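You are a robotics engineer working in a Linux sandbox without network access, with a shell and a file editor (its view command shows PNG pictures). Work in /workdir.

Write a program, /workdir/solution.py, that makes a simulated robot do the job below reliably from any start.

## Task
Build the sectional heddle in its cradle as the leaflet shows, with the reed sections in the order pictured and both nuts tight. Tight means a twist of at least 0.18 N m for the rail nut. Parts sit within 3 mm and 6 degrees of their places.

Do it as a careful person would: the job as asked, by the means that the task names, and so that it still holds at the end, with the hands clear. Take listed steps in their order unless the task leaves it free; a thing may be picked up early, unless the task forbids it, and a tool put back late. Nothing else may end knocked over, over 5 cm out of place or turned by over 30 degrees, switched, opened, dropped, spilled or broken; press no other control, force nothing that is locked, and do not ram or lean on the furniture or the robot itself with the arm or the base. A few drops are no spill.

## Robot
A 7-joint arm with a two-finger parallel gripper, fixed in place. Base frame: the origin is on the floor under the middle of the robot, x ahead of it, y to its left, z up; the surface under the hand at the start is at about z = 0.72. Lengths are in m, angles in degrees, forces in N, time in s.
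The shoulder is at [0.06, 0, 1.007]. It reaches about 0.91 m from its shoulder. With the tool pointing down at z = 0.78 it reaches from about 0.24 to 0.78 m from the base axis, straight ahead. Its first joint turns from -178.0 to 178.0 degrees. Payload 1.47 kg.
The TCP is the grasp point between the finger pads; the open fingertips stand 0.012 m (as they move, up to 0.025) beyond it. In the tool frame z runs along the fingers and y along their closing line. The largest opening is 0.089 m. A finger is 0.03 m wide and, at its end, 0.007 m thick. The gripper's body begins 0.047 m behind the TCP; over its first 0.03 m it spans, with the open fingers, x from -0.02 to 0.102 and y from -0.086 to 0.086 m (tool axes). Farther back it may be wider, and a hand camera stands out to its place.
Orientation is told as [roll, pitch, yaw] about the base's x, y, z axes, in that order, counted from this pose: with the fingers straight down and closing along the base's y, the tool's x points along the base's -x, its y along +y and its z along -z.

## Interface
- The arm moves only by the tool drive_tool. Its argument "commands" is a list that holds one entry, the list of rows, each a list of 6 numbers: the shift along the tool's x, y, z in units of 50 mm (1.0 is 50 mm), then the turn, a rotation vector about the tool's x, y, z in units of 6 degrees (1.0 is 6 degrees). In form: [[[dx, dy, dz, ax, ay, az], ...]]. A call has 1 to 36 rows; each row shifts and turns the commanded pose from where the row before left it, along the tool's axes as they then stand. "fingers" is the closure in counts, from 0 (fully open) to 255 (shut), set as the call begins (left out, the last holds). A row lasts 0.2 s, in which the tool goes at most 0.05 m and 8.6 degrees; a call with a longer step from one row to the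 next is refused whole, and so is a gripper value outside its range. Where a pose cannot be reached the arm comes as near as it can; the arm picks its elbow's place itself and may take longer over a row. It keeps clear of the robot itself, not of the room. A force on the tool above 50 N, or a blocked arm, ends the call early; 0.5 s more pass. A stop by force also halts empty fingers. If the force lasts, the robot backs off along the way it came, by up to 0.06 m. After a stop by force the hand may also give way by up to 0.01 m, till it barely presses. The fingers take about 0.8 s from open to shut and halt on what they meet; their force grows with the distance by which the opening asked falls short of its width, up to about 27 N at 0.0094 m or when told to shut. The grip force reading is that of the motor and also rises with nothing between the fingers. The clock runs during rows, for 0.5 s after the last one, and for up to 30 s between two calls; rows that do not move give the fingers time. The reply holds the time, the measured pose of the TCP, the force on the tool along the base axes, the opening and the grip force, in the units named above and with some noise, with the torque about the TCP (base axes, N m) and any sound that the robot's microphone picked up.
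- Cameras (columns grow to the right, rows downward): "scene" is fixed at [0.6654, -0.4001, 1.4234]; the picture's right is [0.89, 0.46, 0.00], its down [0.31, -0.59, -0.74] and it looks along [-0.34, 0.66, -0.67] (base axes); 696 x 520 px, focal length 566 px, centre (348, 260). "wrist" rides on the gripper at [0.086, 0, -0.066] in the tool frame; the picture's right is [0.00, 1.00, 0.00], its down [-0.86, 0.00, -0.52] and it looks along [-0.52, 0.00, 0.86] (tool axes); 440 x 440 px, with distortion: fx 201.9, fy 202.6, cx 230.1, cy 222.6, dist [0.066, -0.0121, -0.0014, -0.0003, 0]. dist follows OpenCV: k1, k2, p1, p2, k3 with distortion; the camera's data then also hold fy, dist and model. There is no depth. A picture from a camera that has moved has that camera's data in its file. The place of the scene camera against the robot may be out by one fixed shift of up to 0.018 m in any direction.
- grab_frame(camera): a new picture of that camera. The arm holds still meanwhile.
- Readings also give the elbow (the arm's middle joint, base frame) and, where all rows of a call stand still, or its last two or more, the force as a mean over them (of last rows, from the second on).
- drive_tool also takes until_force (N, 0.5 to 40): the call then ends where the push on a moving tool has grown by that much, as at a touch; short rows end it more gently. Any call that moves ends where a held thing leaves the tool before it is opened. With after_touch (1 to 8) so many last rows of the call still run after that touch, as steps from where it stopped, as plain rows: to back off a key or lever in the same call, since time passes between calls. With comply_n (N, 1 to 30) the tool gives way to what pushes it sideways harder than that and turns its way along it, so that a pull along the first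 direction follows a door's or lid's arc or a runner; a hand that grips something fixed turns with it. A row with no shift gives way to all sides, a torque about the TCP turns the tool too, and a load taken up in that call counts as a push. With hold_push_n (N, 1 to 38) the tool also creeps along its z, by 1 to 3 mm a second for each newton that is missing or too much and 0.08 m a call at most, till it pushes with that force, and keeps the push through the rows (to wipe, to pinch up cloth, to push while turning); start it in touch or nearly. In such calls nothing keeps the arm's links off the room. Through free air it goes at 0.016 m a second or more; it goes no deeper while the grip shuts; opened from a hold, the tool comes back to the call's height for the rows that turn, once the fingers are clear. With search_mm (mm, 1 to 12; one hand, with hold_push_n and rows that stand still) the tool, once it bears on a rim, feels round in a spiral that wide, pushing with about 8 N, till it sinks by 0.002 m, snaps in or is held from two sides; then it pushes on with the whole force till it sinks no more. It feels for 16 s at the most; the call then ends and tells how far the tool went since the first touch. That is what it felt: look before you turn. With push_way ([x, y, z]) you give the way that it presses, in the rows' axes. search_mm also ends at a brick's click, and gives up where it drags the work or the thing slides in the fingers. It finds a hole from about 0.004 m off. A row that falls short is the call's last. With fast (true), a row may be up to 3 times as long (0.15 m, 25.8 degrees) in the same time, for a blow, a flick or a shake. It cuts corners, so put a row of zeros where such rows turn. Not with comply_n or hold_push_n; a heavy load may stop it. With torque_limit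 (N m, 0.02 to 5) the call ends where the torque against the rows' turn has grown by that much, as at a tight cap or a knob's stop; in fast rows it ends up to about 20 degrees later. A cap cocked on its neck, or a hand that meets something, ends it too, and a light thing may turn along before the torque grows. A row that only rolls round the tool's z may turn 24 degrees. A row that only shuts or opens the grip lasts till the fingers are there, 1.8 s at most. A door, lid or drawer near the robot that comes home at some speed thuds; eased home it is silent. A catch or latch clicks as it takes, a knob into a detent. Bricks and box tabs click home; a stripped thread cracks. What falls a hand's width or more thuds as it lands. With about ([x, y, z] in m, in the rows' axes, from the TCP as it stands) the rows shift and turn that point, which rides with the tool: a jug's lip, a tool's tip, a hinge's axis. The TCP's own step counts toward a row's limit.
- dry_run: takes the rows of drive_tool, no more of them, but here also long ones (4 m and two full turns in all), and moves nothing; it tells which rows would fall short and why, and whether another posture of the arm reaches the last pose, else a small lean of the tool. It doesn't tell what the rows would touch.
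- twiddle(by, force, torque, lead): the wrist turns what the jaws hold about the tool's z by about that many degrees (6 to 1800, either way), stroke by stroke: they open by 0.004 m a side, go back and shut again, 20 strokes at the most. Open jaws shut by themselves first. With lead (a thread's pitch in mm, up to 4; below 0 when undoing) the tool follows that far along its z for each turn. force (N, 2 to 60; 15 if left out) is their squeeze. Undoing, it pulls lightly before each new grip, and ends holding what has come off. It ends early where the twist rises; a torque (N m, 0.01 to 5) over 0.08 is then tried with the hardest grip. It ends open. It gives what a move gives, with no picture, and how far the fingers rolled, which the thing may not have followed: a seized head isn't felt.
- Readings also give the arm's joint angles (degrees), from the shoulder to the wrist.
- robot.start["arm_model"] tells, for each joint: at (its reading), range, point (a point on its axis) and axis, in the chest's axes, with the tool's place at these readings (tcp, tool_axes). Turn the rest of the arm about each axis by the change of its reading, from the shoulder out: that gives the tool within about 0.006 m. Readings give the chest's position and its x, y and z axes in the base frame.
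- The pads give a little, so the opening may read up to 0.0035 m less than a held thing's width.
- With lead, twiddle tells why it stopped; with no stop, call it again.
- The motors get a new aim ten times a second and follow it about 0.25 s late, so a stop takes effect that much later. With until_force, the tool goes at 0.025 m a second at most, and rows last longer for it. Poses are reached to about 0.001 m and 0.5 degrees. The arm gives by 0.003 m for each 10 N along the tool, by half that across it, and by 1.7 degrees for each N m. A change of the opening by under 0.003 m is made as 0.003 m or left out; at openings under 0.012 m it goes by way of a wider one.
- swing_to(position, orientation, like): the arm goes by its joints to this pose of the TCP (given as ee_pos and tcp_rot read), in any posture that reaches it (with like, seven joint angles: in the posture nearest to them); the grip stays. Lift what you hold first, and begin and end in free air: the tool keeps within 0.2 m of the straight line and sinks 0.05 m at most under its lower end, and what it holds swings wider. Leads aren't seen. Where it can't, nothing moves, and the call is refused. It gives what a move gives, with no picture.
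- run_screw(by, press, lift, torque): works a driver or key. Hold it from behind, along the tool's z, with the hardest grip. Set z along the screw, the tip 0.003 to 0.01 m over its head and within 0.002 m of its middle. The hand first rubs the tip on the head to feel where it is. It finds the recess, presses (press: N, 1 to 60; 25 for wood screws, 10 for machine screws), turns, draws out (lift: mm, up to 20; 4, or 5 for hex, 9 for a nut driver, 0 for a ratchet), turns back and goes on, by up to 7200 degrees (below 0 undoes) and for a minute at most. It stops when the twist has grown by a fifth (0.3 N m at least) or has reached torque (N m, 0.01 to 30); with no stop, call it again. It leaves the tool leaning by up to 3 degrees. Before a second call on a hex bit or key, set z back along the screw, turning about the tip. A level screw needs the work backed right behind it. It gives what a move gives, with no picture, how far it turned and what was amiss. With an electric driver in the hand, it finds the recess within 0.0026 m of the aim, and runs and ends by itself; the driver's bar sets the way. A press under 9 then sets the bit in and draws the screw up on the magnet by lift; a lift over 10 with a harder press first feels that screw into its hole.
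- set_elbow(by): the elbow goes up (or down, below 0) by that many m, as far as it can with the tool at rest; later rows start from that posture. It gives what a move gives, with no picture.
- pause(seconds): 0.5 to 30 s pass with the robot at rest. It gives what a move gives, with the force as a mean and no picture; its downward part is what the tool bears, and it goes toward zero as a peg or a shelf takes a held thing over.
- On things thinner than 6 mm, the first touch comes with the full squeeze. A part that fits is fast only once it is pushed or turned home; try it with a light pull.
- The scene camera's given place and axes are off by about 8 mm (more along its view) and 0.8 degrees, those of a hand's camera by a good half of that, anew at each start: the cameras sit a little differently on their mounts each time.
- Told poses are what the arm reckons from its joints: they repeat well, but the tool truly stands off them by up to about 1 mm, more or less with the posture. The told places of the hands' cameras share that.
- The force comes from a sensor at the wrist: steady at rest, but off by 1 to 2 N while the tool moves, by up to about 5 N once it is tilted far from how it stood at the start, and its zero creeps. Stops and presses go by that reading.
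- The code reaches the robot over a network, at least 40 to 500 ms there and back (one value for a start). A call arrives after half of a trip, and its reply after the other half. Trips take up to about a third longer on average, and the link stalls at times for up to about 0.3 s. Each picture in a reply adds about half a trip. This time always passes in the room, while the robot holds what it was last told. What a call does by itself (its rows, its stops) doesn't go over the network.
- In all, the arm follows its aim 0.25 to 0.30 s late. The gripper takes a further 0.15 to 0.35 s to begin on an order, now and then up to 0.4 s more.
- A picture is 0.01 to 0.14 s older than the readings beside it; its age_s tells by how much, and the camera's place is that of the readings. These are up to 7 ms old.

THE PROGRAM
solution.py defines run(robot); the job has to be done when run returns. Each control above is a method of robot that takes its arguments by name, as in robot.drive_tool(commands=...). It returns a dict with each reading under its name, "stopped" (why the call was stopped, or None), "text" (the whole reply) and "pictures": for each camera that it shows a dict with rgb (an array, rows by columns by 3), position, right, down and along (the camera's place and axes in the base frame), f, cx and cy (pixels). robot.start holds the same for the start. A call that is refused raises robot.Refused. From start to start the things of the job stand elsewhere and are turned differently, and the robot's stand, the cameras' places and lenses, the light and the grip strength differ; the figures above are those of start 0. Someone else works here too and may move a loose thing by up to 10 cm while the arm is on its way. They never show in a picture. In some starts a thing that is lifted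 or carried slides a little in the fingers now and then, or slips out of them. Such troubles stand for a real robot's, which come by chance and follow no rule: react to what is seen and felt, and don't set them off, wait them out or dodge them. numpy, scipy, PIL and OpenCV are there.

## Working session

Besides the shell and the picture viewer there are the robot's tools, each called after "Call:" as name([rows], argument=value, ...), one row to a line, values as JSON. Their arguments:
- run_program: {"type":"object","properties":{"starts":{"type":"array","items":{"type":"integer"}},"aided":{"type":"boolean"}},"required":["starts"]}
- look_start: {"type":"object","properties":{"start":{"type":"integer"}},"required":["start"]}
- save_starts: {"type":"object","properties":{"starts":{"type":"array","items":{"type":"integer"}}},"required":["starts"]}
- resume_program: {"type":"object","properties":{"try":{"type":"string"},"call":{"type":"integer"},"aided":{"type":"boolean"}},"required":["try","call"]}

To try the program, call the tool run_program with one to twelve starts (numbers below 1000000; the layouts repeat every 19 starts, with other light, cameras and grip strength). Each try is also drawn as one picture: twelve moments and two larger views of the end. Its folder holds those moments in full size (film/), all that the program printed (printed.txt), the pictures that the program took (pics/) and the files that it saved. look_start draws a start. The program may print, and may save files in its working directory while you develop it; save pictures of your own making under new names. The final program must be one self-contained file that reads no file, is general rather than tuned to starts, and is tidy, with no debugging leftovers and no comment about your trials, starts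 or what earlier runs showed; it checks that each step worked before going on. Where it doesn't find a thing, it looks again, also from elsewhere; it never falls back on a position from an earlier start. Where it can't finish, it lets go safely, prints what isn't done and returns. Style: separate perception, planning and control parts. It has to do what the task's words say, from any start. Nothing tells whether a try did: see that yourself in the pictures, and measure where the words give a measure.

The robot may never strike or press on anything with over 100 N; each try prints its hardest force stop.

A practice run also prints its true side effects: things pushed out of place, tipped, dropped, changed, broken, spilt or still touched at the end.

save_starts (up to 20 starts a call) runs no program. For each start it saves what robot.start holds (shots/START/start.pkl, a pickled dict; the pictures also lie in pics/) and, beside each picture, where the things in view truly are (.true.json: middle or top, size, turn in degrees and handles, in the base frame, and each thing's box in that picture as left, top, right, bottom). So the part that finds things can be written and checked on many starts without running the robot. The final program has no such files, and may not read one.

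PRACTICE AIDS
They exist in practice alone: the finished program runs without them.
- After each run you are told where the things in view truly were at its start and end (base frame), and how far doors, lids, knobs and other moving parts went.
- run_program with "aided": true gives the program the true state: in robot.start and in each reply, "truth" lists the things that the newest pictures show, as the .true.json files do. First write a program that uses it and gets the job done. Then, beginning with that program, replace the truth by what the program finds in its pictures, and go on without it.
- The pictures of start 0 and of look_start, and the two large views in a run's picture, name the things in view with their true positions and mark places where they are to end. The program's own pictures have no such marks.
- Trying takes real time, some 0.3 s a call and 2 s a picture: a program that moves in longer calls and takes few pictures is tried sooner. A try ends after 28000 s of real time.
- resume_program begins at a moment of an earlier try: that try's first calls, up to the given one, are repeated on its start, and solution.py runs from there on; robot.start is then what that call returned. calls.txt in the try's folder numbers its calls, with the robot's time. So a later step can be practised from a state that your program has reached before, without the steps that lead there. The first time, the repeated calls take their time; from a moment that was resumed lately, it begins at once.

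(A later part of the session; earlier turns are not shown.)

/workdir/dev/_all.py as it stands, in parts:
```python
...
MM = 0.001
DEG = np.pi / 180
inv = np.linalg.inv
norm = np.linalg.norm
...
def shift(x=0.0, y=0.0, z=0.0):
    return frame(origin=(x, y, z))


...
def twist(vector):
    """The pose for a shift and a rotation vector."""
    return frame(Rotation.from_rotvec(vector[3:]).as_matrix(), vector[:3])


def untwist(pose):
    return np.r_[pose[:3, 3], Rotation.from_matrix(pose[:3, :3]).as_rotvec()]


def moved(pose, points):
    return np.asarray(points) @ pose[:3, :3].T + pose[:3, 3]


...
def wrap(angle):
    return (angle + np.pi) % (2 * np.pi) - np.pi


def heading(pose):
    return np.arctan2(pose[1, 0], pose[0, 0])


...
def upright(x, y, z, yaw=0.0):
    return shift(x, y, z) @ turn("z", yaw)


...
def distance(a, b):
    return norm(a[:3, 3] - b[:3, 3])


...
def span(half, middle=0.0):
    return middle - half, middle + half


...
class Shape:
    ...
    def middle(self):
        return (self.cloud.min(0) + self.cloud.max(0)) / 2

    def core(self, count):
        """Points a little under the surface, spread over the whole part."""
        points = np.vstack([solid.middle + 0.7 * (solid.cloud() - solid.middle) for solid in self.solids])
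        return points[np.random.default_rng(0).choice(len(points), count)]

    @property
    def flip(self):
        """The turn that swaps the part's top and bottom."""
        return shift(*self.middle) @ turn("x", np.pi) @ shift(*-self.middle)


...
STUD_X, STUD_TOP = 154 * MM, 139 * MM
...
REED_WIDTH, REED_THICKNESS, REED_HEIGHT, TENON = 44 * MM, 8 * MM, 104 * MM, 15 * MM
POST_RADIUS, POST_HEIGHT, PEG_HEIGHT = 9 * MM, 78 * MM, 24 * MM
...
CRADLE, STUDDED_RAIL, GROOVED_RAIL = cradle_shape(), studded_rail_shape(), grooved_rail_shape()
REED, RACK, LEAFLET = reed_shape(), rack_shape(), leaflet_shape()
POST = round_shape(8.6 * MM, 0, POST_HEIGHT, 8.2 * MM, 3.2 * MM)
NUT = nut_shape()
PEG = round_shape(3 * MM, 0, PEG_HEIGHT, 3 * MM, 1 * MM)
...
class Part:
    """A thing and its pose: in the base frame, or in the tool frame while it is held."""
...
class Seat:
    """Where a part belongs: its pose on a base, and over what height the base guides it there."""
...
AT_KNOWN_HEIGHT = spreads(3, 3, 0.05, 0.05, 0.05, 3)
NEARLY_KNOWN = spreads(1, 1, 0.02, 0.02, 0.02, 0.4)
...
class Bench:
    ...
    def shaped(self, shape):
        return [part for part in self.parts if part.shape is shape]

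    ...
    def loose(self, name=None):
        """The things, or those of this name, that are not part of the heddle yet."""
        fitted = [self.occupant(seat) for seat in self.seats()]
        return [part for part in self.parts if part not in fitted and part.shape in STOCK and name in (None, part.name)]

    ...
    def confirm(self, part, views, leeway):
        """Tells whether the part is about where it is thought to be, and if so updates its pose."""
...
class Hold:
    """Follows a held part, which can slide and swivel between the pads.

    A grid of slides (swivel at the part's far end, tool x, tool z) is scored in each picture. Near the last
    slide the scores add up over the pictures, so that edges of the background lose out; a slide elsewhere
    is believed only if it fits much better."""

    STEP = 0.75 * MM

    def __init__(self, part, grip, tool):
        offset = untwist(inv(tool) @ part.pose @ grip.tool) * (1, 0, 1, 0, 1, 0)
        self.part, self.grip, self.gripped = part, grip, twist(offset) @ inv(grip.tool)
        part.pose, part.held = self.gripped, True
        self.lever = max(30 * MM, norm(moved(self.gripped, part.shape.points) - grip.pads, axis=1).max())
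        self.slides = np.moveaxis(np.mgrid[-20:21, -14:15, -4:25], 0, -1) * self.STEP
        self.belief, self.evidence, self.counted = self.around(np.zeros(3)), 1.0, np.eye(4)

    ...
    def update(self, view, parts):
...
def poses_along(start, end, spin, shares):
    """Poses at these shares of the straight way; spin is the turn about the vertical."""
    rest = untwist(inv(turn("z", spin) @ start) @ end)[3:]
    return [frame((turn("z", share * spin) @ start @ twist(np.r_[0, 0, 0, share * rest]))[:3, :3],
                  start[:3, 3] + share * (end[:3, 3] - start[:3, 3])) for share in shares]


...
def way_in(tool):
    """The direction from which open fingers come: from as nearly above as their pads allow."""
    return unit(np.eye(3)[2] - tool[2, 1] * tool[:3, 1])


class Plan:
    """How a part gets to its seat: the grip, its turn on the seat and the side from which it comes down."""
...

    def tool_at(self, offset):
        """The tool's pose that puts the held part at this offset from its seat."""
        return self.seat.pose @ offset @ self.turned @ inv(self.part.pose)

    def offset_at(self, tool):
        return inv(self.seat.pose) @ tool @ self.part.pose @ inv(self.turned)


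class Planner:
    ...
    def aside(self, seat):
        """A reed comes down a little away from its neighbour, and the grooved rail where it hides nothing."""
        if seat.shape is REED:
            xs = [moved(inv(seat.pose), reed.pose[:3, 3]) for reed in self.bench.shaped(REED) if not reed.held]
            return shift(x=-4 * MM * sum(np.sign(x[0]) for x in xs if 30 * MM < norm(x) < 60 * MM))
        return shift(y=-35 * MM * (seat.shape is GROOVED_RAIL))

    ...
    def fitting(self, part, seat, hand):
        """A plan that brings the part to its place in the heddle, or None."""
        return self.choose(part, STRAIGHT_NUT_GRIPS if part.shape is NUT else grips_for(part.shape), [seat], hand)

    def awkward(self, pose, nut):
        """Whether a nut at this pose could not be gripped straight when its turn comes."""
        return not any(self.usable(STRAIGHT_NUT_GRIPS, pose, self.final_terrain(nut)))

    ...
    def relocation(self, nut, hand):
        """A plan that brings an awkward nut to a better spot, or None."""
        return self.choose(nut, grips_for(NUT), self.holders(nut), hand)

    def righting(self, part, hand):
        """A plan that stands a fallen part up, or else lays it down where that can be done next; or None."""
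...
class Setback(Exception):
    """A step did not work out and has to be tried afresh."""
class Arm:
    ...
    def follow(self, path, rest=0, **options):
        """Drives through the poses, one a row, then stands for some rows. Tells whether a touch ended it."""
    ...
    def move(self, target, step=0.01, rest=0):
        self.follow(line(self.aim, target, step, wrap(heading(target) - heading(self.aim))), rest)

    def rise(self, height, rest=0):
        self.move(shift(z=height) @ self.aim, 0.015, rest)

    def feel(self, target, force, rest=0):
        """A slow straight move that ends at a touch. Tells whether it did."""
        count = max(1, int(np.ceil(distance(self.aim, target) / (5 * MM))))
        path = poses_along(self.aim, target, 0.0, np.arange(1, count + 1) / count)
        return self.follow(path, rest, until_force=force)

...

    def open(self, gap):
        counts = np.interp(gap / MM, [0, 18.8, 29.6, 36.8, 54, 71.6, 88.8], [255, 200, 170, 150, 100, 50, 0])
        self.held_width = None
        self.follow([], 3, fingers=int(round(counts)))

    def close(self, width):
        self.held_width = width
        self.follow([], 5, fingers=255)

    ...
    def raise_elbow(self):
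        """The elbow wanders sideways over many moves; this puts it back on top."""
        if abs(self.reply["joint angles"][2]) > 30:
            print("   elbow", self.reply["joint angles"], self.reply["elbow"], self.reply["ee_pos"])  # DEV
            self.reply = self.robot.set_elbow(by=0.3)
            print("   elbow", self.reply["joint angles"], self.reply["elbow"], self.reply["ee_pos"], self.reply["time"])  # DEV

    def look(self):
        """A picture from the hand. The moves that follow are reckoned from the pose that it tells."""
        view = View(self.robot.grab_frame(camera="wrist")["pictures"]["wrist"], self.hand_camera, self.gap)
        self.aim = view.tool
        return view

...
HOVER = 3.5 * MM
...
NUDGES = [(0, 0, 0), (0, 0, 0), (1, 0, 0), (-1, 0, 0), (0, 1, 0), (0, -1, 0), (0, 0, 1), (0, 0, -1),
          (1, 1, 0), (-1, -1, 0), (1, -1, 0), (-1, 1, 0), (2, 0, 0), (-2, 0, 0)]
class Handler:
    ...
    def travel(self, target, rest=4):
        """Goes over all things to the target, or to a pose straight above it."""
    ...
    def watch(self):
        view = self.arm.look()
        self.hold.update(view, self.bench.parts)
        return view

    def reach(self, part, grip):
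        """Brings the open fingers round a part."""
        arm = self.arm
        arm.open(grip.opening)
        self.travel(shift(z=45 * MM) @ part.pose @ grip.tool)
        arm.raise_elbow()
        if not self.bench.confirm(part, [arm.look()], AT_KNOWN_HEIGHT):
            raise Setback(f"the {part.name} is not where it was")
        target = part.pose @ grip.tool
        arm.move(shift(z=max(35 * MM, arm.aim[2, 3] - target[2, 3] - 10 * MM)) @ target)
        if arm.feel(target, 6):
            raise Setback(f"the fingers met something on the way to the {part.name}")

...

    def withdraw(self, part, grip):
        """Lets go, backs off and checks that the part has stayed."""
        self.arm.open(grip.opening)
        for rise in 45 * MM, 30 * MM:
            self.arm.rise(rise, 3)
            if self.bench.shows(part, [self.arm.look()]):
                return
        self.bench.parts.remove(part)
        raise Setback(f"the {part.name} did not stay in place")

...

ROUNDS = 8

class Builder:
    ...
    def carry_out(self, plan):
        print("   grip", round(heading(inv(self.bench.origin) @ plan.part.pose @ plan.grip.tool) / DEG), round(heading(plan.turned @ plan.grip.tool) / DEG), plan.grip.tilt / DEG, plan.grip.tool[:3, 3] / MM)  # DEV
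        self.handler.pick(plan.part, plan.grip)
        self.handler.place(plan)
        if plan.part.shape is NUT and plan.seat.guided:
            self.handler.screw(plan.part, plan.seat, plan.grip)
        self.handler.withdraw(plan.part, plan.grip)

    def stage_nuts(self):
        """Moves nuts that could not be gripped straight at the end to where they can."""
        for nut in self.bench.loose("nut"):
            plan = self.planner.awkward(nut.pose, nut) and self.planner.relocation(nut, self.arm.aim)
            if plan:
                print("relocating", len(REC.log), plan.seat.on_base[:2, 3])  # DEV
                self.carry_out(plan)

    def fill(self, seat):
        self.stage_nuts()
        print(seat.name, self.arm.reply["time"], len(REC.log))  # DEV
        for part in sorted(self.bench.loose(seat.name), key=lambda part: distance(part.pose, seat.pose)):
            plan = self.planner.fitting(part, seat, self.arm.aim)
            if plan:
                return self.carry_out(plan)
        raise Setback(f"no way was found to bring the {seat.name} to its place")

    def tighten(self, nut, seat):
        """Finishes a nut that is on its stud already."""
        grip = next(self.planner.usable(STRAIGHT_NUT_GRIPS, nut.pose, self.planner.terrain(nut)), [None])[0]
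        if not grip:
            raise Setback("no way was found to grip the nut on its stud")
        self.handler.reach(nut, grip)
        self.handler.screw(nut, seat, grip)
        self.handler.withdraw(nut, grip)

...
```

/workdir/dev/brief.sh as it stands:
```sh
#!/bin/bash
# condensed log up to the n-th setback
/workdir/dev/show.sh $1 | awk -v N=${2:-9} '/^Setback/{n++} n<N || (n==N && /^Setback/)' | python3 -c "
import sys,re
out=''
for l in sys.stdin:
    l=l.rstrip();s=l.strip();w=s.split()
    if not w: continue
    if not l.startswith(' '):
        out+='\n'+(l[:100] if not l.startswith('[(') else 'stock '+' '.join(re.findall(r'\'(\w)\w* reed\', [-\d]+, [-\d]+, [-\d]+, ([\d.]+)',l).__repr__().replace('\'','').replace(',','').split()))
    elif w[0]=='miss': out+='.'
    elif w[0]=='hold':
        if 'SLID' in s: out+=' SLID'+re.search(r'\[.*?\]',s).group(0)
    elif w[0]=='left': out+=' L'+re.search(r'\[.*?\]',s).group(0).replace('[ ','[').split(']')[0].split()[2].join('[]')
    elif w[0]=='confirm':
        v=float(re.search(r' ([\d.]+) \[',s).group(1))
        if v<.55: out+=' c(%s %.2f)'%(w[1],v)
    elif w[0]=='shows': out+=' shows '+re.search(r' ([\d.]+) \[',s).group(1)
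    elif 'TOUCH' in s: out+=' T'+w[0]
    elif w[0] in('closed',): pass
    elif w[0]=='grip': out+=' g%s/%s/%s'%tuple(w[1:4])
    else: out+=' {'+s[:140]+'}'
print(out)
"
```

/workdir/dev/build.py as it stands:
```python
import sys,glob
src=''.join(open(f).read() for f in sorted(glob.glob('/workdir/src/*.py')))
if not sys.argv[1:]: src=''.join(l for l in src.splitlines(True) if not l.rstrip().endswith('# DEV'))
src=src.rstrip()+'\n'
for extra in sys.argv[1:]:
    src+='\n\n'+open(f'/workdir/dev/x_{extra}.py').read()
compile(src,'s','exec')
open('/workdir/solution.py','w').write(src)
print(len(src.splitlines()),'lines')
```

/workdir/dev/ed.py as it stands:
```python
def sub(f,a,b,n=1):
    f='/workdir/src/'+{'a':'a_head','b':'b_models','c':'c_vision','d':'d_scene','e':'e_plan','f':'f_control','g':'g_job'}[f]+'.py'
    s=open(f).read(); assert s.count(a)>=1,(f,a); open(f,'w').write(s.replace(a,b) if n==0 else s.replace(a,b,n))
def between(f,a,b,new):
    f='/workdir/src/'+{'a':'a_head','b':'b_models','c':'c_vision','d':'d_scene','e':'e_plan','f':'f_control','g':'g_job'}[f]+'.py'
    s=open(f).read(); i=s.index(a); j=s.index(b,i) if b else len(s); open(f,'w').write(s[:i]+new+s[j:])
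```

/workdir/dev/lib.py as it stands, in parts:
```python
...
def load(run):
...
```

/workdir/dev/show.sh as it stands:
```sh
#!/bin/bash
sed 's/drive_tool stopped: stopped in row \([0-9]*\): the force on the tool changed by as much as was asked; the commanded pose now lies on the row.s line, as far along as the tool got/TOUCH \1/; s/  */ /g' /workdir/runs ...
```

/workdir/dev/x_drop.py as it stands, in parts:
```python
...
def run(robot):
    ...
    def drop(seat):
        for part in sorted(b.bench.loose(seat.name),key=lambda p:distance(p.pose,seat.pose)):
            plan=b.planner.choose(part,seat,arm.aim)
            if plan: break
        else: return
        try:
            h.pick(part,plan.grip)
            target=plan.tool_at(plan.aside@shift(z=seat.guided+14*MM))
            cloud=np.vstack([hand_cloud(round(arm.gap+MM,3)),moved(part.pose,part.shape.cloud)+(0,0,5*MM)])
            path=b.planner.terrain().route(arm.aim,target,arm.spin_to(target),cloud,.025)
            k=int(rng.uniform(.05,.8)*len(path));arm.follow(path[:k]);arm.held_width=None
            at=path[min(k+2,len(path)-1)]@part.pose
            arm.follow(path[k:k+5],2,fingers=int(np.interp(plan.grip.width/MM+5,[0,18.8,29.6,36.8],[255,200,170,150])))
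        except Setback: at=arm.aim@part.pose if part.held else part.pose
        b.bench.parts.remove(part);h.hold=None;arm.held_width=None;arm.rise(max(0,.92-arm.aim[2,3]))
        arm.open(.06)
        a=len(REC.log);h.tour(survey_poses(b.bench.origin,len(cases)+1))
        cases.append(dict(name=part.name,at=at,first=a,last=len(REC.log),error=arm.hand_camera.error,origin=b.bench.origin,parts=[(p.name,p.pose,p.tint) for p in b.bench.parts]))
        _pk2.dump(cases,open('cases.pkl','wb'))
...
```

```bash
cd /workdir && dev/brief.sh 012_start7 2 | cut -c1-900; echo ----; dev/show.sh 012_start2 | awk '/^grooved rail/{n++} n==1' | head -70 | cut -c1-200; cat dev/ed.py dev/lib.py dev/t_plan.py dev/t_fall.py
```

```text
leaflet 0.1435614000939251 62 67
survey 28 [ 1.36 -0.17 5.56 0.02 -0.21 -0.25]
stock [(r 0.72) (b 0.71) (b 0.71) (y 0.68) (w 0.66) (w 0.65) (r 0.65) (y 0.6)]
studded rail 66.0 28 g176/180/0.0. SLID[4.5 0. 0. ] L[6.28]... L[6.19] T[52] L[-0.38] shows 0.87
blue reed 131.9 57 g-179/180/0.0.... L[7.54] T[79] L[-0.08] shows 0.79
white reed 182.5 84 g-180/180/0.0.. L[6.81] T[102] L[-0.59] shows 0.86
yellow reed 226.5 107 g-180/180/0.0.. L[6.71] T[125] L[-0.03] shows 0.88
yellow reed 271.5 130 g180/180/0.0 SLID[-0.75 -0.75 5.25]... L[7.] T[150] L[-0.83] shows 0.87
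white reed 319.8 155 g-180/180/0.0 {[162] drive_tool stopped: stopped in row 7: the held thing left the tool; the commanded pose is now the measured one F=[0.3, 0.1, -0.1]}
Setback: the part is not in the fingers.
163
survey 189 [ 1.43 -0.17 5.81 0.06 -0.23 -0.28]
stock [(r 0.72) (b 0.71) (b 0.71) (y 0.68) (w 0.66) (r 0.65) (y 0.6) (w 0.7)]
white reed 399.9 189 g-179/180/0.0.... L[7.28] T[211] L[-0.02] shows 0.93
blue reed 459.1 216 g180/180/0.0.... L[7.17] T[238] L[-0.64] shows 0.89
post 509.5 243 g180/180/0.0.... L[105.19] T[265] L[-0.03] shows 0.68
post 560.6 270 g180/180/0.0.. L[104.55] T[288] L[0.2] shows 0.85
grooved rail 608.4 293 g174/180/0.0 c(studded 0.00). c(studded 0.00). c(studded 0.00). c(studded 0.00). c(studded 0.00). c(studded 0.00). L[26.89] T[319] L[-0.48] shows 0.95
nut 661.2 324 g-135/180/0.0.. T[340] L[10.41] L[10.5]...... T[356] L[10.59] L[10.65].. L[5.11] T[366] L[3.36] {twiddle 1130.0 7 [0.04, 0.05, -0.01]} {nut at [-0.22 0.57 2.61 -0.03 0. 0. ] [ 0.19 -0.31 0.34 -0.26 -0.64 84.5 ]} {twiddle 900.0 6 [0.0, 0.13, -0.01]} {nut at [-0.47 -0.1 -0.26 0. -0.02 0. ] [ 0.42 -1.59 1.89 0.74 -0.39 84.13]} {twiddle 419.0 7 [0.07, 0.06, 0.0]} {nut at [ 0.74 -0.24 0.65 0.02 -0. -0. ] [ 0.97 -0.17 -1.83 0.09 -0.32 179.3 ]} {[377] twiddle stopped: the twist at the wrist rose to the torque asked for F=[0.8, -0.3, 0.1]} {twiddle 14.0 2 [0.04, 0.12, 0.0]} {nut at [-1.13 -0.62 -1.4 0.05 -0.16 -0. ] [ -0.04 -0.33 2.23 0.1 -0.39 157.97]} shows 0.94
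nut 951.0 382 g0/0/0.0. L[5.61] T[398] L[5.61] {twiddle 990.0 7 [0.1, 0.09, -0.02]} {nut at [-0.03 1.68 1.97 -0.05 -0.02 0. ] [ -0.14 1.04 4.09 -1.14 1.05 -89.57]} {twiddle 900.0 6 [0.11, 0.15, -0.02]} {nut at [ 0.81 1.78 -0.51 -0.08 0.04 -0. ] [ 0.08 2.07 2.03 0.7 -0.2 -89.76]} {[406] twiddle stopped: the twist at the wrist rose to the torque asked for F=[0.5, -0.7, 0.2]} {twiddle 446.0 8 [0.11, 0.08, 0.0]} {nut at [ 1.66 -0.13 -1.56 0.06 0.16 0. ] [ 0.65 -0.18 1.55 0.22 0.08 155.23]} shows 0.84 shows 0.95 shows 0.75 shows 0.71 shows 0.83 shows 0.86 shows 0.61 shows 0.52 shows 1.0 shows 0.96 shows 0.99 shows 0.9 shows 0.82
The heddle is built and tight.
----
grooved rail 481.2 300
 grip 179 180 0.0 [62. 0. 29.42]
 confirm grooved rail 0.93 [ 0.43 -0.15 0.02 -0. -0.01 0.01]
 closed 0.0259 [-0.23 -0.29 -0.04 0.36 -0.06 0.12]
 hold [ 0. -0.75 0. ] [-0.08 0.88 0.84] [ 0.29 0.03 0.02 -0.12 -0.14 0.06]
 hold [ 0.75 -0.75 0. ] [-0.06 0.84 0.83] [-0.16 -0.02 0.01 0.02 -0.02 0.04]
 hold [ 0.75 -0.75 0. ] [-0.07 0.9 0.7 ] [ 0.08 -0.24 0. -0.04 0.01 0.1 ]
 confirm studded rail 0.8 [ 0.36 -0.14 -0. 0. -0. 0.07]
 hold [ 0.75 -0.75 0. ] [-0.07 0.86 0.7 ] [ 0.04 0.3 0. -0.03 -0.01 -0.12]
 confirm studded rail 0.0 [ 0. -0. 0. 0. -0. -0.]
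 miss [-0.18 -0.39 0.48 0.22 0.02 -0.33]
 hold [ 0.75 -0.75 0. ] [-0.07 0.85 0.69] [ 0.06 0.21 0. -0.06 -0.02 -0.09]
 confirm studded rail 0.0 [ 0. -0. 0. 0. -0. -0.]
 miss [ 0.09 0.15 -0.19 -0.21 -0.1 0.2 ]
 hold [ 0.75 -0.75 0. ] [-0.06 0.85 0.74] [ 0.03 0.18 0. -0.03 -0.01 -0.07]
 left [-0.27 0.15 27.37 -0.24 -0.09 0.11] [-0.2, 0.1, -1.0] [0.02, 0.07, -0.07]
 [318] TOUCH 7 F=[-0.2, -0.5, 0.1]
 hold [ 0.75 -0.75 0. ] [-0.08 0.58 0.89] [-0.21 0.07 0.01 -0.02 -0.11 -0.07]
 left [ 0.56 0.71 -0.29 -0.15 0.07 0.08] [-0.2, -0.5, 0.1] [0.04, -0.01, -0.01]
 shows grooved rail 0.93 [-0.32 -0.36 0.27 0.06 -0.75 -0.01]
nut 515.9 323
 grip -165 -180 0.0 [ 0. 0. 27.42]
 confirm nut 0.87 [-0.38 0.7 -0. 0. 0. -0. ]
 closed 0.0259 [ 0.35 0.15 -0.54 -0.3 -0.05 -0.03]
 hold [0. 0. 0.] [-0.07 0.84 0.89] [ 0.22 0.19 -0. -0.18 0.02 0. ]
 hold [ 0. -0.75 0. ] [-0.08 0.86 0.92] [ 0.03 -0.13 -0. 0.19 -0. -0. ]
 hold [ 0. -0.75 0. ] [-0.07 0.72 0.87] [-0.05 -0.33 -0. -0.32 0. 0. ]
 confirm grooved rail 0.94 [0.34 0.41 0. 0. 0.01 0.03]
 hold [ 0. -0.75 0. ] [-0.08 0.68 0.85] [-0.08 -0.44 -0. -0.46 0. 0. ]
 confirm grooved rail 0.94 [ 0.06 -0.12 0. 0. 0. -0.01]
 miss [-0.02 -0.49 -0.08 0.05 0.31 0.14]
 hold [ 0. -0.75 0. ] [-0.08 0.73 0.87] [-0.09 -0.51 -0.01 -0.66 0.01 0. ]
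 left [-0.38 -0.41 6.01 -0.08 0.49 0.13] [0.2, -1.1, 2.0] [0.04, 0.08, 0.0]
 [339] TOUCH 3 F=[0.3, -0.1, 0.5]
 hold [ 0. -0.75 0. ] [-0.07 0.74 0.87] [-0.05 -0.3 -0.01 -0.58 0.01 0. ]
 left [-0.1 0.11 5.72 0.12 0.42 0.11] [0.3, -0.1, 0.5] [0.08, 0.01, -0.01]
 twiddle 1110.0 7 [0.03, 0.1, -0.01]
 confirm nut 0.67 [-0.09 -0.81 1.1 0.03 0.02 -0. ]
 nut at [-0.09 -0.81 3.1 0.03 0.02 -0. ] [-1.13 -0.83 2.16 -0.37 -0.68 89.02]
 twiddle 900.0 6 [0.03, 0.09, -0.01]
 confirm nut 0.71 [-0.87 0.05 -1.75 -0.05 -0.08 -0. ]
 nut at [-0.87 0.05 0.25 -0.05 -0.08 -0. ] [-0.31 -0.45 2.58 0.22 -0.87 88.7 ]
 twiddle 418.0 8 [0.04, 0.08, -0.02]
 confirm nut 0.55 [-0.38 -0.14 -1.34 0.01 -0.03 -0. ]
 nut at [-0.38 -0.14 0.66 0.01 -0.03 -0. ] [ -0.78 -0.25 1.57 0.09 -0.35 177.03]
 [350] twiddle stopped: the twist at the wrist rose to the torque asked for F=[0.7, -0.4, -0.3]
 twiddle 93.0 4 [0.08, 0.11, -0.01]
 confirm nut 0.75 [ 0.11 -0.6 -0.43 -0. 0.03 -0. ]
 nut at [ 0.11 -0.6 -0.43 -0. 0.03 -0. ] [ -0.16 -0.54 2.79 -0.18 -0.05 -114.1 ]
 shows nut 0.87 [-0.45 -0.15 -0. -0.28 -0.07 0. ]
nut 779.9 355
 grip 150 180 0.0 [ 0. 0. 27.42]
 confirm nut 0.87 [-0.11 -0.05 -0. 0. 0. 0. ]
 closed 0.0256 [ 0.27 0.43 -0.07 0.18 0.04 -0.06]
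 hold [0. 0. 0.] [-0.07 0.85 0.95] [ 0. -0.1 -0. 0.18 0.01 -0. ]
 hold [0. 0. 0.] [-0.07 0.86 0.92] [ 0.03 -0.1 -0. 0.17 0.01 -0. ]
 hold [0.75 0. 0. ] [-0.08 0.75 0.83] [-0.01 0.04 -0. 0.33 0.01 -0. ]
 confirm grooved rail 0.89 [-0.4 -1.11 0. 0. -0.01 0.1 ]
 hold [0.75 0. 0. ] [-0.07 0.73 0.82] [-0. 0.08 -0. 0.43 0.01 -0. ]
 confirm grooved rail 0.92 [ 0.15 0.15 0. -0. -0. -0.13]
 miss [-0.77 0.59 0.25 0.1 0.51 0.08]
 hold [0.75 0. 0. ] [-0.07 0.74 0.85] [-0.01 0.05 -0. 0.38 0.01 -0. ]
 confirm grooved rail 0.96 [ 0. -0.17 0. 0. -0. 0.02]
 miss [ 0.82 -0.11 0.05 0.04 0.47 0.03]
 hold [0.75 0. 0. ] [-0.07 0.74 0.82] [-0.04 0.07 -0. 0.43 0.01 0. ]
 confirm grooved rail 0.96 [-0.08 -0.12 0. 0. -0. 0. ]
 miss [-0.48 0.25 -0.36 0.09 0.5 0.05]
 hold [0.75 0. 0. ] [-0.06 0.74 0.9 ] [ 0.04 -0.06 -0.01 0.36 0.02 -0. ]
 left [0.02 0.36 6.29 0.05 0.51 0.02] [0.2, -0.4, 2.9] [0.01, 0.15, -0.01]
 [375] TOUCH 3 F=[1.1, -0.7, 0.0]
def sub(f,a,b,n=1):
    f='/workdir/src/'+{'a':'a_head','b':'b_models','c':'c_vision','d':'d_scene','e':'e_plan','f':'f_control','g':'g_job'}[f]+'.py'
    s=open(f).read(); assert s.count(a)>=1,(f,a); open(f,'w').write(s.replace(a,b) if n==0 else s.replace(a,b,n))
def between(f,a,b,new):
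    f='/workdir/src/'+{'a':'a_head','b':'b_models','c':'c_vision','d':'d_scene','e':'e_plan','f':'f_control','g':'g_job'}[f]+'.py'
    s=open(f).read(); i=s.index(a); j=s.index(b,i) if b else len(s); open(f,'w').write(s[:i]+new+s[j:])
import sys,glob,pickle,json,os,time
sys.path.insert(0,'/workdir/dev')
from mont import mont
exec(compile(''.join(open(f).read() for f in sorted(glob.glob('/workdir/src/*.py'))),'/workdir/dev/_all.py','exec'))
open('/workdir/dev/_all.py','w').write(''.join(open(f).read() for f in sorted(glob.glob('/workdir/src/*.py'))))
np.set_printoptions(precision=2,suppress=True,linewidth=200)
def draw(view,parts,s=2,allparts=None,crop=None):
    im=cv2.resize(view.rgb,None,fx=s,fy=s,interpolation=cv2.INTER_CUBIC)
    for p in parts:
        for o in outlines(p,[view],allparts or parts):
            px,n,_=o.drawn();off,c=o.measure(1.)
            for q,f,k,w in zip(px,off,c,o.weights):
                col=(0,255,0) if abs(f)<.5 and k>2 else (0,200,255) if abs(f)<1 and k>2 else (255,0,255)
                cv2.circle(im,tuple(((q+.5)*s-.5).round().astype(int).tolist()),1 if s>2 else 0,col,-1)
    if crop is not None: im=im[crop[1]*s:crop[3]*s,crop[0]*s:crop[2]*s]
    return im
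def pv(T): 
    v=untwist(T);return np.r_[v[:3]*1000,v[3:]/DEG]
def truth(start):
    L=[]
    for c in ['scene','wrist']:
        L+=[((t['name'],tuple(t['centre'])),t) for t in json.load(open(f'/workdir/shots/{start}/pics/000_{c}.true.json'))['things']]
    return list(dict(L).values())
class Fake: pass
def load(run):
    L=pickle.load(open(f'/workdir/runs/{run}/log.pkl','rb'));r=Fake();r.start=L[0][2];arm=Arm(r);V={}
    for i,(n,k,rep) in enumerate(L):
        if isinstance(rep,str): continue
        if n=='grab_frame':
            c=k['camera'];V[i]=View(rep['pictures'][c],arm.hand_camera if c=='wrist' else arm.room_camera,arm.gap,arm.pose)
        elif 'ee_pos' in rep: arm.reply=rep
    return arm,L,V
from lib import *
def bench_of(st):
    T=truth(st); g=lambda n:[t for t in T if t['name']==n]
    P=lambda t:upright(*t['centre'][:2],.72,t['yaw']*DEG)
    ps=g('end post');c=facing_robot(upright(*np.mean([p['centre'][:2] for p in ps],0),.72,ps[0]['yaw']*DEG))@shift(y=-.03) if len(ps)==2 else facing_robot(P(g('heddle cradle')[0])); b=Bench(c)
    b.parts=[Part('cradle',CRADLE,c),Part('leaflet',LEAFLET,c@shift(y=.143))]
    b.parts+=[Part('studded rail',STUDDED_RAIL,P(t)) for t in g('studded rail')]+[Part('grooved rail',GROOVED_RAIL,P(t)) for t in g('grooved rail')]
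    b.parts+=[Part('nut',NUT,P(t)) for t in g('rail nut')]
    for s,cols in((-1,'yellow red blue white'),(1,'blue yellow red white')):
        b.parts+=[Part('rack',RACK,c@shift(s*.265,-.0224)),Part('post',POST,c@shift(s*.37,.03))]
        b.parts+=[Part(k+' reed',REED,c@shift(s*.265,-.0224+y,.003)) for k,y in zip(cols.split(),SLOT_YS)]
    return b
if __name__=='__main__':
  for st in map(int,sys.argv[1:] or range(19)):
    b=bench_of(st);k=Kinematics(pickle.load(open(f'/workdir/shots/{st}/start.pkl','rb')));pl=Planner(k,b);hand=hand_pose(b.origin@shift(z=.2))
    out=[];t=time.time()
    def do(plan,tag):
        global hand
        if plan.part.shape is POST: b.parts.append(Part('peg',PEG,plan.part.pose))
        out.append('%s%s/%d/%d'%(tag,'' if not plan.grip.tilt else '*%d'%round(plan.grip.tilt/DEG),round(heading(inv(b.origin)@plan.part.pose@plan.grip.tool)/DEG/15)*15%360,round(heading(plan.turned@plan.grip.tool)/DEG)%360))
        plan.part.pose=plan.seat.pose@plan.turned;hand=plan.part.pose@plan.grip.tool
    for i in range(12):
        seat=b.seats()[i]
        for nut in b.loose('nut'):
            plan=pl.awkward(nut.pose,nut) and pl.relocation(nut,hand)
            if plan: do(plan,'MOVE%s->%s'%((moved(inv(b.origin),nut.pose[:3,3])[:2]*1000).round(),plan.seat.on_base[:2,3]*1000))
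        for part in sorted(b.loose(seat.name),key=lambda p:distance(p.pose,seat.pose)):
            plan=pl.choose(part,seat,hand)
            if plan: do(plan,seat.name[0]); break
        else: out.append('FAIL '+seat.name+str(len(b.loose(seat.name))))
    print(st,round(time.time()-t),' '.join(out),flush=True)
from cases import *
def fallen_cases(runs):
  for run in runs:
    for k,c in enumerate(cases(run)):
        t=c['truth']
        if not t or t['tilt']==0: continue
        pose,d=pickle.load(open(f'/workdir/dev/P_{run}_{k}.pkl','rb'))
        if d>6: continue
        b=c['bench'];p=Part(c['name'],shape_of(c['name']),pose);p.pose=rested(p,b.origin[2,3]);b.parts.append(p)
        kin=Kinematics(pickle.load(open(f'/workdir/shots/{run.split("start")[1]}/start.pkl','rb')))
        yield run,k,b,p,Planner(kin,b)
def say(pl,plan):
    o=inv(pl.bench.origin);out=''
    for T in plan.part.pose@plan.grip.tool,plan.seat.pose@plan.turned@plan.grip.tool:
        j=pl.kinematics.solve(T);t=pl.terrain(plan.part)
        out+=' (%d,%d) lean %d cam %+d roll %d room %d j5,6=%d,%d;'%(*(o@T)[:2,3]/MM,np.arccos(-T[2,2])/DEG,np.sign(T[2,0]),np.arcsin(T[2,1])/DEG,t.room(moved(T,plan.grip.cloud))/MM,*j[4:6]/DEG)
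    return out+' w%d/%d z%d %s'%(plan.grip.width/MM,plan.grip.opening/MM,moved(plan.grip.tool,plan.grip.pads)[2]/MM,'UP' if lean(plan.seat.pose)<.1 else 'lying')
if __name__=='__main__':
  for run,k,b,p,pl in fallen_cases(sys.argv[1:]):
    for step in range(3):
        t0=time.time();plan=pl.righting(p,hand_pose(b.origin))
        print(run[4:],k,p.name,'%.0fs'%(time.time()-t0),say(pl,plan) if plan else ('none; usable',len(list(pl.usable(fallen_grips_for(p.shape),p.pose,pl.terrain(p))))),flush=True)
        if not plan or lean(plan.seat.pose)<.1: break
        p.pose=plan.seat.pose@plan.turned;p.pose=rested(p,b.origin[2,3])
```

```bash
cd /workdir && grep -h "elbow" runs/01[2-4]*/out.txt | cut -c1-170 | head -24; python3 - <<'E'
import pickle,glob,numpy as np
for f in sorted(glob.glob('/workdir/runs/01[23]*/log.pkl')):
    L=pickle.load(open(f,'rb'))
    j=[(i,r['joint angles']) for i,(n,k,r) in enumerate(L) if not isinstance(r,str) and 'joint angles' in r]
    print(f[14:25],len(L),' '.join('%d'%a[2] for i,a in j[::max(1,len(j)//40)]))
    print('   stops',[(i,r['stopped'][:70]) for i,(n,k,r) in enumerate(L) if not isinstance(r,str) and r.get('stopped') and 'as much as was asked' not in r['stopped']][:6])
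E
```

```text
   elbow [38.0, 14.2, -32.7, 107.9, 8.8, 60.5, -43.9] [0.168, 0.048, 1.2801] [0.5783, 0.0729, 0.9304]
   elbow [38.0, 14.2, -32.7, 107.9, 8.8, 60.5, -43.9] [0.168, 0.048, 1.2801] [0.5783, 0.0729, 0.9304] 36.4
   elbow [55.4, 19.6, -52.0, 112.3, 5.1, 46.0, 48.1] [0.167, 0.0819, 1.2721] [0.6142, 0.0364, 0.9205]
   elbow [44.5, 16.2, -39.8, 112.3, -2.1, 45.9, 53.0] [0.1689, 0.0599, 1.277] [0.6142, 0.0366, 0.9205] 43.5
   elbow [44.9, 0.0, 30.8, 127.6, 18.2, 46.5, -71.3] [0.0732, 0.051, 1.3] [0.1392, 0.4709, 0.9199]
   elbow [44.9, -0.1, 30.8, 127.6, 18.2, 46.5, -71.3] [0.0732, 0.051, 1.3] [0.1391, 0.4709, 0.9199] 549.5
   elbow [54.3, 29.8, 32.9, 113.0, -22.1, 43.9, -19.8] [0.144, 0.166, 1.239] [0.1045, 0.5283, 0.7938]
   elbow [62.2, 27.7, 24.2, 113.3, -15.5, 42.6, -24.2] [0.1241, 0.168, 1.2439] [0.1047, 0.5286, 0.7941] 606.8
   elbow [44.1, 7.6, 31.5, 119.8, 12.2, 47.3, -67.8] [0.1011, 0.077, 1.2919] [0.1578, 0.5036, 0.92]
   elbow [44.0, 7.5, 31.4, 119.8, 12.2, 47.3, -67.8] [0.1011, 0.077, 1.2919] [0.1578, 0.5035, 0.9199] 629.5
   elbow [39.6, 2.2, 30.2, 121.0, -0.7, 57.1, 24.9] [0.087, 0.0559, 1.2981] [0.2227, 0.4386, 0.9301]
   elbow [39.6, 2.2, 30.2, 121.0, -0.7, 57.1, 24.9] [0.087, 0.0559, 1.2981] [0.2227, 0.4386, 0.9301] 679.7
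   elbow [-3.0, -12.3, 38.9, 138.6, -10.0, 62.5, 129.5] [0.0391, 0.0339, 1.3019] [0.3682, 0.161, 0.8997]
   elbow [-3.0, -12.3, 38.9, 138.6, -10.0, 62.5, 129.5] [0.0391, 0.0339, 1.3019] [0.3682, 0.161, 0.8997] 51.5
   elbow [5.3, 18.5, 41.6, 108.5, -14.5, 58.4, 142.9] [0.1859, 0.047, 1.273] [0.4461, 0.3601, 0.9095]
   elbow [23.1, 15.3, 21.7, 108.5, -6.7, 57.5, 137.4] [0.1671, 0.0671, 1.2769] [0.4462, 0.3606, 0.9097] 57.0
   elbow [16.1, 8.7, 31.5, 114.3, -5.4, 58.2, 49.7] [0.138, 0.0512, 1.2901] [0.4048, 0.3603, 0.9295]
   elbow [16.1, 8.7, 31.5, 114.3, -5.4, 58.2, 49.7] [0.138, 0.0512, 1.2901] [0.4048, 0.3603, 0.9294] 63.3
   elbow [3.7, -30.0, -33.2, 157.0, -20.6, 50.5, -102.7] [-0.046, -0.036, 1.2831] [0.3265, -0.1451, 0.8752]
   elbow [-5.3, -27.8, -24.1, 157.5, -14.4, 49.0, -107.5] [-0.0359, -0.013, 1.2889] [0.3258, -0.1449, 0.8746] 123.3
   elbow [-20.3, -28.8, 52.3, 146.5, 5.4, 61.5, 113.5] [-0.0319, 0.0779, 1.279] [0.3453, 0.1233, 0.8993]
   elbow [-6.0, -22.5, 38.8, 146.4, -3.8, 61.4, 121.5] [-0.0101, 0.041, 1.2931] [0.3454, 0.1232, 0.8993] 185.0
   elbow [-2.6, 10.2, 46.1, 118.1, -9.1, 55.3, 138.3] [0.15, 0.0342, 1.289] [0.4256, 0.3232, 0.9088]
   elbow [-2.6, 10.2, 46.1, 118.1, -9.1, 55.3, 138.3] [0.15, 0.0342, 1.289] [0.4256, 0.3232, 0.9088] 190.3
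012_start1/ 222 1 0 -1 -13 -30 -11 -25 -24 -32 3 -6 -19 6 27 25 8 12 33 35 74 21 34 54 77 79 58 71 80 87 81 61 71 70 100 73 63 79 93 94 79 79
   stops [(37, 'stopped in row 7: the held thing left the tool; the commanded pose is ')]
012_start2/ 394 1 -6 -9 40 33 26 14 14 14 14 -1 12 12 7 18 18 6 22 34 29 27 25 25 25 24 31 29 30 28 30 31 27 37 18 30 29 37 42 42 34 39 7 25 5 22 14 18
   stops [(350, 'the twist at the wrist rose to the torque asked for'), (383, 'the twist at the wrist rose to the torque asked for')]
012_start4/ 272 1 4 -4 -15 -23 5 -14 -13 -14 -13 -14 -30 -13 -12 -11 -11 -13 -12 -7 2 -11 -13 23 27 10 1 30 43 38 36 12 51 72 87 85 125 145 150 137 114 132 147 138 133 92 141 138 135 126 128 148
   stops [(87, 'stopped in row 11: the held thing left the tool; the commanded pose is')]
012_start5/ 373 0 -7 -22 8 3 2 18 20 19 21 12 21 21 16 25 24 17 29 28 36 31 31 29 36 35 30 32 31 32 29 34 21 31 30 31 38 37 38 38 1 29 14 26 1 19
   stops [(333, 'the twist at the wrist rose to the torque asked for'), (362, 'the twist at the wrist rose to the torque asked for')]
012_start6/ 656 5 -23 13 3 94 58 64 98 81 96 97 91 107 61 86 62 76 87 79 89 107 92 90 91 92 89 92 90 89 85 35 119 107 107 128 127 147 134 140 144 132
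   stops [(35, 'stopped in row 8: the held thing left the tool; the commanded pose is '), (465, 'stopped in row 6: the held thing left the tool; the commanded pose is ')]
012_start7/ 417 -32 -6 -37 -15 -15 -15 -33 -22 -22 -20 -20 -25 -10 10 -5 -4 4 0 -23 10 5 5 14 11 8 14 14 -4 2 0 14 14 15 22 22 22 14 6 -12 -11 19 16
   stops [(162, 'stopped in row 7: the held thing left the tool; the commanded pose is '), (377, 'the twist at the wrist rose to the torque asked for'), (406, 'the twist at the wrist rose to the torque asked for')]
013_start0/ 354 1 -1 -32 -9 -14 -17 -16 -15 -14 -14 -17 -4 0 8 -2 2 10 -12 26 -9 4 27 9 10 10 17 19 7 5 20 16 16 17 21 24 10 -2 32 23 31 10 15
   stops []
013_start3/ 372 61 -3 -14 41 7 9 8 -24 -9 -2 12 46 19 29 26 15 44 46 -6 14 14 35 17 16 19 19 19 23 24 6 58 62 12 26 13 33 25 14 14 10 22 7 1 -1 -11 5 49
   stops []
013_start5/ 375 0 -7 -21 -7 3 2 -8 -8 -8 -7 0 0 -3 2 2 -4 7 5 -1 35 9 1 6 6 27 34 32 28 32 23 0 24 23 44 10 2 28 29 38 27 7 38 9 21 18 6
   stops []
013_start8/ 319 8 0 -24 -51 15 0 0 -2 -2 -25 -12 -12 -13 -7 -8 -8 -19 -8 -6 -24 15 0 -13 -5 -32 -32 -26 6 4 3 -16 -34 -15 8 7 -3 -3 9 10 0 -19 -29 4 16 11 -6 -30 -44 -23
   stops []
```

```bash
cd /workdir && cat > /tmp/e1.py <<'E'
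import sys; sys.path.insert(0,'/workdir/dev')
from ed import *
sub('d','''        self.lever = max(30 * MM, norm(moved(self.gripped, part.shape.points) - grip.pads, axis=1).max())''',
'''        self.lever = np.clip(norm(moved(self.gripped, part.shape.points) - grip.pads, axis=1).max(), 30 * MM, 100 * MM)''')
sub('d','A grid of slides (swivel at the part\'s far end, tool x, tool z)','A grid of slides (swivel times lever, tool x, tool z)')
sub('e','''shift(y=-35 * MM * (seat.shape is GROOVED_RAIL))''','''shift(y=-50 * MM * (seat.shape is GROOVED_RAIL))''')
sub('e','''    def tool_at(self, offset):''','''    def tool_at(self, offset=np.eye(4)):''')
sub('b','''    def core(self, count):''','''    @property
    def ends(self):
        return np.outer(span(self.points[:, 0].max()), (1, 0, 0))

    def core(self, count):''')
between('f','    def feel(self','    def open(self','''    def feel(self, targets, force, rest=0):
        """Slow straight moves that end at a touch. Tells whether they did."""
        path = []
        for start, end in zip([self.aim] + targets, targets):
            count = int(np.ceil(distance(start, end) / (5 * MM)))
            path += poses_along(start, end, wrap(heading(end) - heading(start)), np.arange(1, count + 1) / count)
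        return self.follow(path, rest, until_force=force)

    def sink(self, depth, force, rest=0):
        return self.feel([shift(z=-depth) @ self.aim], force, rest)

''')
between('f','    def reach(self','    def withdraw(','''    def approach(self, part, tool):
        """Goes near the pose that the tool is to have on a part, and checks the part's place from there."""
        back = way_in(part.pose @ tool)
        self.travel(shift(*back * 45 * MM) @ part.pose @ tool)
        self.arm.raise_elbow()
        if not self.bench.confirm(part, [self.arm.look()], AT_KNOWN_HEIGHT):
            raise Setback(f"the {part.name} is not where it was")
        near = shift(*back * 35 * MM) @ part.pose @ tool
        self.arm.move(shift(z=max(0, self.arm.aim[2, 3] - near[2, 3] - 10 * MM)) @ near)
        return near

    def reach(self, part, grip):
        """Brings the open fingers round a part."""
        self.arm.open(grip.opening)
        near, target = self.approach(part, grip.tool), part.pose @ grip.tool
        if self.arm.feel([near, target], 6):
            if distance(self.arm.aim, target) > 2 * MM:
                raise Setback(f"the fingers met something on the way to the {part.name}")
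            self.arm.rise(2 * MM)

    def pick(self, part, grip):
        arm = self.arm
        self.reach(part, grip)
        arm.close(grip.width)
        cradle, socket = self.bench.shaped(CRADLE)[0], {REED: TENON, POST: PEG_HEIGHT}.get(part.shape, 0.0)
        home = Seat(part.name, part.shape, cradle, inv(cradle.pose) @ part.pose, socket * part.standing)
        self.way_back = Plan(part, grip, home, np.eye(4), np.eye(4))
        if home.guided and part.shape is POST:
            self.bench.parts.append(Part("peg", PEG, part.pose))
        view = arm.look()
        print("   closed", arm.gap, untwist(inv(part.pose @ grip.tool) @ view.tool) / U)  # DEV
        self.hold = Hold(part, grip, view.tool)
        self.hold.update(view, self.bench.parts)
        arm.rise(30 * MM, 3)
        self.watch()

    def aim(self, plan, offset, tolerance):
        """Looks and corrects till the held part is at this offset from its seat."""
        swivel = np.clip(tolerance / plan.part.shape.ends.max(), 0.15 * DEG, 0.6 * DEG)
        for gain in 1.0, 0.7, 0.7, 0.7, 0.7, None:
            view = self.watch()
            self.bench.confirm(plan.seat.base, [view], NEARLY_KNOWN)
            miss = untwist(inv(offset) @ plan.offset_at(view.tool))
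            print("   miss", miss / U)  # DEV
            miss[3:] *= np.abs(miss[3:]) > [0.7 * DEG, max(swivel, 0.4 * DEG), swivel]
            if gain is None or (norm(miss[:2]) < tolerance and abs(miss[2]) < 3 * tolerance and not miss[3:].any()):
                return
            place = plan.seat.pose @ offset
            self.arm.move(place @ inv(twist(gain * miss)) @ inv(place) @ view.tool, rest=2)

    def heights_left(self, plan):
        """How far the two ends of the held part are above its seat."""
        offset = plan.offset_at(self.watch().tool)
        print("   left", untwist(offset) / U, self.arm.reply["wrist_force"], self.arm.reply["ft_torque"])  # DEV
        return moved(offset, plan.part.shape.ends)[:, 2]

    def bring(self, plan):
        """Carries the held part to just over its seat. A long part keeps higher, as its ends may droop."""
        arm, height = self.arm, plan.seat.guided + 12 * MM + 0.09 * plan.part.shape.ends.max()
        self.travel(plan.tool_at(plan.aside @ shift(z=height)))
        reached = plan.offset_at(arm.aim)[2, 3]
        if reached > height + 20 * MM:
            self.aim(plan, plan.aside @ shift(z=reached), 1.5 * MM)
            arm.feel([plan.tool_at(plan.aside @ shift(z=height))], 5, rest=2)
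        self.bench.confirm(plan.seat.base, [self.watch()], AT_KNOWN_HEIGHT)
        arm.move(plan.tool_at(shift(z=height - 5 * MM)))
        arm.move(plan.tool_at(shift(z=plan.seat.guided + HOVER)), rest=2)

    def enter(self, plan):
        """Feels the held part past the rim of its seat. Where it lands on the rim, it tries a little aside."""
        guided = plan.seat.guided
        for x, y, swivel in np.array(NUDGES) * (1.8 * MM if plan.part.shape is REED else 1.1 * MM):
            self.aim(plan, upright(x, y, guided + HOVER, swivel / STUD_X), 0.6 * MM)
            self.arm.sink(HOVER + 8 * MM, 5, rest=1)
            left = self.heights_left(plan)
            if left.max() <= guided - 4 * MM:
                return left.max()
            self.arm.rise(guided + HOVER - left.min(), 2)
        raise Setback(f"the {plan.part.name} does not go in")

    def insert(self, plan):
        """Fits the held part and presses it home; a nut goes as far as its thread. Tells the height left."""
        self.bring(plan)
        left = self.enter(plan)
        for force in 6, 12, 20:
            self.arm.sink(left + 5 * MM, force)
            left = self.heights_left(plan).max()
            if plan.part.shape is NUT:
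                return left
            if left < 2 * MM:
                return 0.0
        raise Setback(f"the {plan.part.name} does not go home")

    def set_down(self, plan):
        """Lowers the held part on a spot that does not guide it. Tells the height left."""
        self.travel(shift(z=25 * MM) @ plan.tool_at())
        self.watch()
        self.arm.move(shift(z=max(20 * MM, self.arm.aim[2, 3] - plan.tool_at()[2, 3])) @ plan.tool_at())
        self.arm.feel([shift(z=-5 * MM) @ plan.tool_at()], 4)
        self.arm.rise(1 * MM)
        return 0.0

    def place(self, plan):
        left = self.insert(plan) if plan.seat.guided else self.set_down(plan)
        plan.part.pose, plan.part.held = shift(z=left) @ plan.seat.pose @ plan.turned, False
        self.hold = None

''')
between('g','    def stage_nuts','    def tighten','''    def stage_nuts(self):
        """Moves nuts that could not be gripped straight at the end to where they can."""
        for nut in self.bench.loose("nut"):
            plan = nut.standing and self.planner.awkward(nut.pose, nut) and self.planner.relocation(nut, self.arm.aim)
            if plan:
                print("relocating", len(REC.log), plan.seat.on_base[:2, 3])  # DEV
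                self.carry_out(plan)

    def fill(self, seat):
        """Takes one step toward filling the seat. A part that has fallen is seen to before its twin."""
        self.stage_nuts()
        print(seat.name, self.arm.reply["time"], len(REC.log))  # DEV
        for part in sorted(self.bench.loose(seat.name), key=lambda part: (part.standing, distance(part.pose, seat.pose))):
            plan = self.planner.fitting(part, seat, self.arm.aim)
            if not plan and not part.standing:
                print("righting", untwist(inv(self.bench.origin) @ part.pose) / U)  # DEV
                plan = self.planner.righting(part, self.arm.aim)
            if plan:
                return self.carry_out(plan)
        raise Setback(f"no way was found to bring the {seat.name} to its place")

''')
E
python3 /tmp/e1.py && sed -i 's/pl.choose(part,seat,hand)/pl.fitting(part,seat,hand)/' dev/t_plan.py && sed -i 's/b.planner.choose(part,seat,arm.aim)/b.planner.fitting(part,seat,arm.aim)/' dev/x_drop.py && cd dev && (python3 t_plan.py 0 1 2 3 4 5 6 7 8 9 > /tmp/a.txt 2>&1 & python3 t_plan.py 10 11 12 13 14 15 16 17 18 > /tmp/b.txt 2>&1; wait; cat /tmp/a.txt /tmp/b.txt)
```

```text
0 3 s/180/180 b/180/180 w/180/180 y/180/180 y/180/180 w/180/180 b/180/180 p/180/180 p*8/180/180 g/195/180 n/180/180 n/135/180
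1 3 s/180/180 b/180/180 w/180/180 y/180/180 y/180/180 w*26/180/180 b/180/180 p*14/135/0 p*8/0/0 g/345/0 n/345/0 n/0/0
2 5 MOVE[-360.  110.]->[-390. -100.]*20/135/180 s/180/180 b/180/180 w/180/180 y/180/180 y/180/180 w/180/180 b/180/180 p*8/150/0 p/0/0 g/0/0 n/0/0 n/0/0
3 4 s/180/180 b/180/180 w/180/180 y/180/180 y/180/180 w/180/180 b/180/180 p*8/180/0 p*8/30/180 g/180/0 n/0/0 n/0/0
4 3 s/180/180 b/180/180 w/180/180 y/180/180 y/180/180 w/180/180 b/180/180 p*8/180/0 p*8/0/0 g/345/0 n/0/0 n/0/0
5 4 MOVE[-102.   63.]->[-390. -115.]/105/180 s/180/180 b/180/180 w/180/180 y/180/180 y/180/180 w*8/180/180 b/180/180 p*8/150/0 p*8/30/180 g/165/180 n/180/180 n/180/180
6 4 s/180/180 b/180/180 w/180/180 y/180/180 y/180/180 w/180/180 b/180/180 p*8/180/0 p*8/30/180 g/0/0 n/30/0 n/0/0
7 3 s/180/180 b/180/180 w/180/180 y/180/180 y/180/180 w/180/180 b/180/180 p/180/180 p*8/180/180 g/180/180 n/225/180 n/180/180
8 3 s/180/180 b/180/180 w/180/180 y/180/180 y/180/180 w/180/180 b/180/180 p/180/180 p*8/180/180 g/0/180 n/180/180 n/180/180
9 3 s/180/180 b/180/180 w/180/180 y/180/180 y/180/180 w*8/180/180 b/180/180 p*8/150/0 p*8/30/180 g/180/180 n/180/180 n/180/180
10 4 s/180/180 b/180/180 w/180/180 y/180/180 y/180/180 w/180/180 b/180/180 p*8/210/0 p/0/0 g/0/0 n/0/0 n/0/0
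11 3 s/180/180 b/180/180 w/180/180 y/180/180 y/180/180 w/180/180 b/180/180 p*8/150/0 p/0/0 g/0/0 n/0/0 n/0/0
12 4 MOVE[-171. -154.]->[-390.  -70.]*8/210/180 s/180/180 b/180/180 w/180/180 y/180/180 y/180/180 w/180/180 b/180/180 p/180/180 p*8/180/180 g/180/180 n/180/180 n/180/180
13 5 MOVE[-387.   76.]->[-390.  -85.]*8/120/180 s/180/180 b/180/180 w/180/180 y/180/180 y/180/180 w/180/180 b/180/180 p*8/210/0 p/0/0 g/15/0 n/345/0 n/0/0
14 3 s/180/180 b/180/180 w/180/180 y/180/180 y/180/180 w/180/180 b/180/180 p*8/180/0 p*8/0/0 g/0/0 n/15/0 n/0/0
15 2 s/180/180 b/180/180 w/180/180 y/180/180 y/180/180 w*14/180/180 b/180/180 p*8/180/180 p*8/195/180 g/180/180 n/180/180 n/180/180
16 5 MOVE[-348.  114.]->[-390.  -85.]*14/135/180 s/180/180 b/180/180 w/180/180 y/180/180 y/180/180 w*8/180/180 b/180/180 p*8/210/0 p*8/0/0 g/0/0 n/345/0 n/0/0
17 3 s/180/180 b/180/180 w/180/180 y/180/180 y/180/180 w/180/180 b/180/180 p*8/210/0 p/0/0 g/0/0 n/0/0 n/0/0
18 4 MOVE[-215.  -52.]->[-390. -115.]/165/180 s/180/180 b/180/180 w/180/180 y/180/180 y/180/180 w/180/180 b/180/180 p*8/150/0 p/0/0 g/345/0 n/0/0 n/0/0
```

```bash
cd /workdir && python3 - <<'E'
import sys; sys.path.insert(0,'/workdir/dev')
from ed import *
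sub('g','ROUNDS = 8','ROUNDS = 3')
E
python3 dev/build.py rec
```

```text
1990 lines
```

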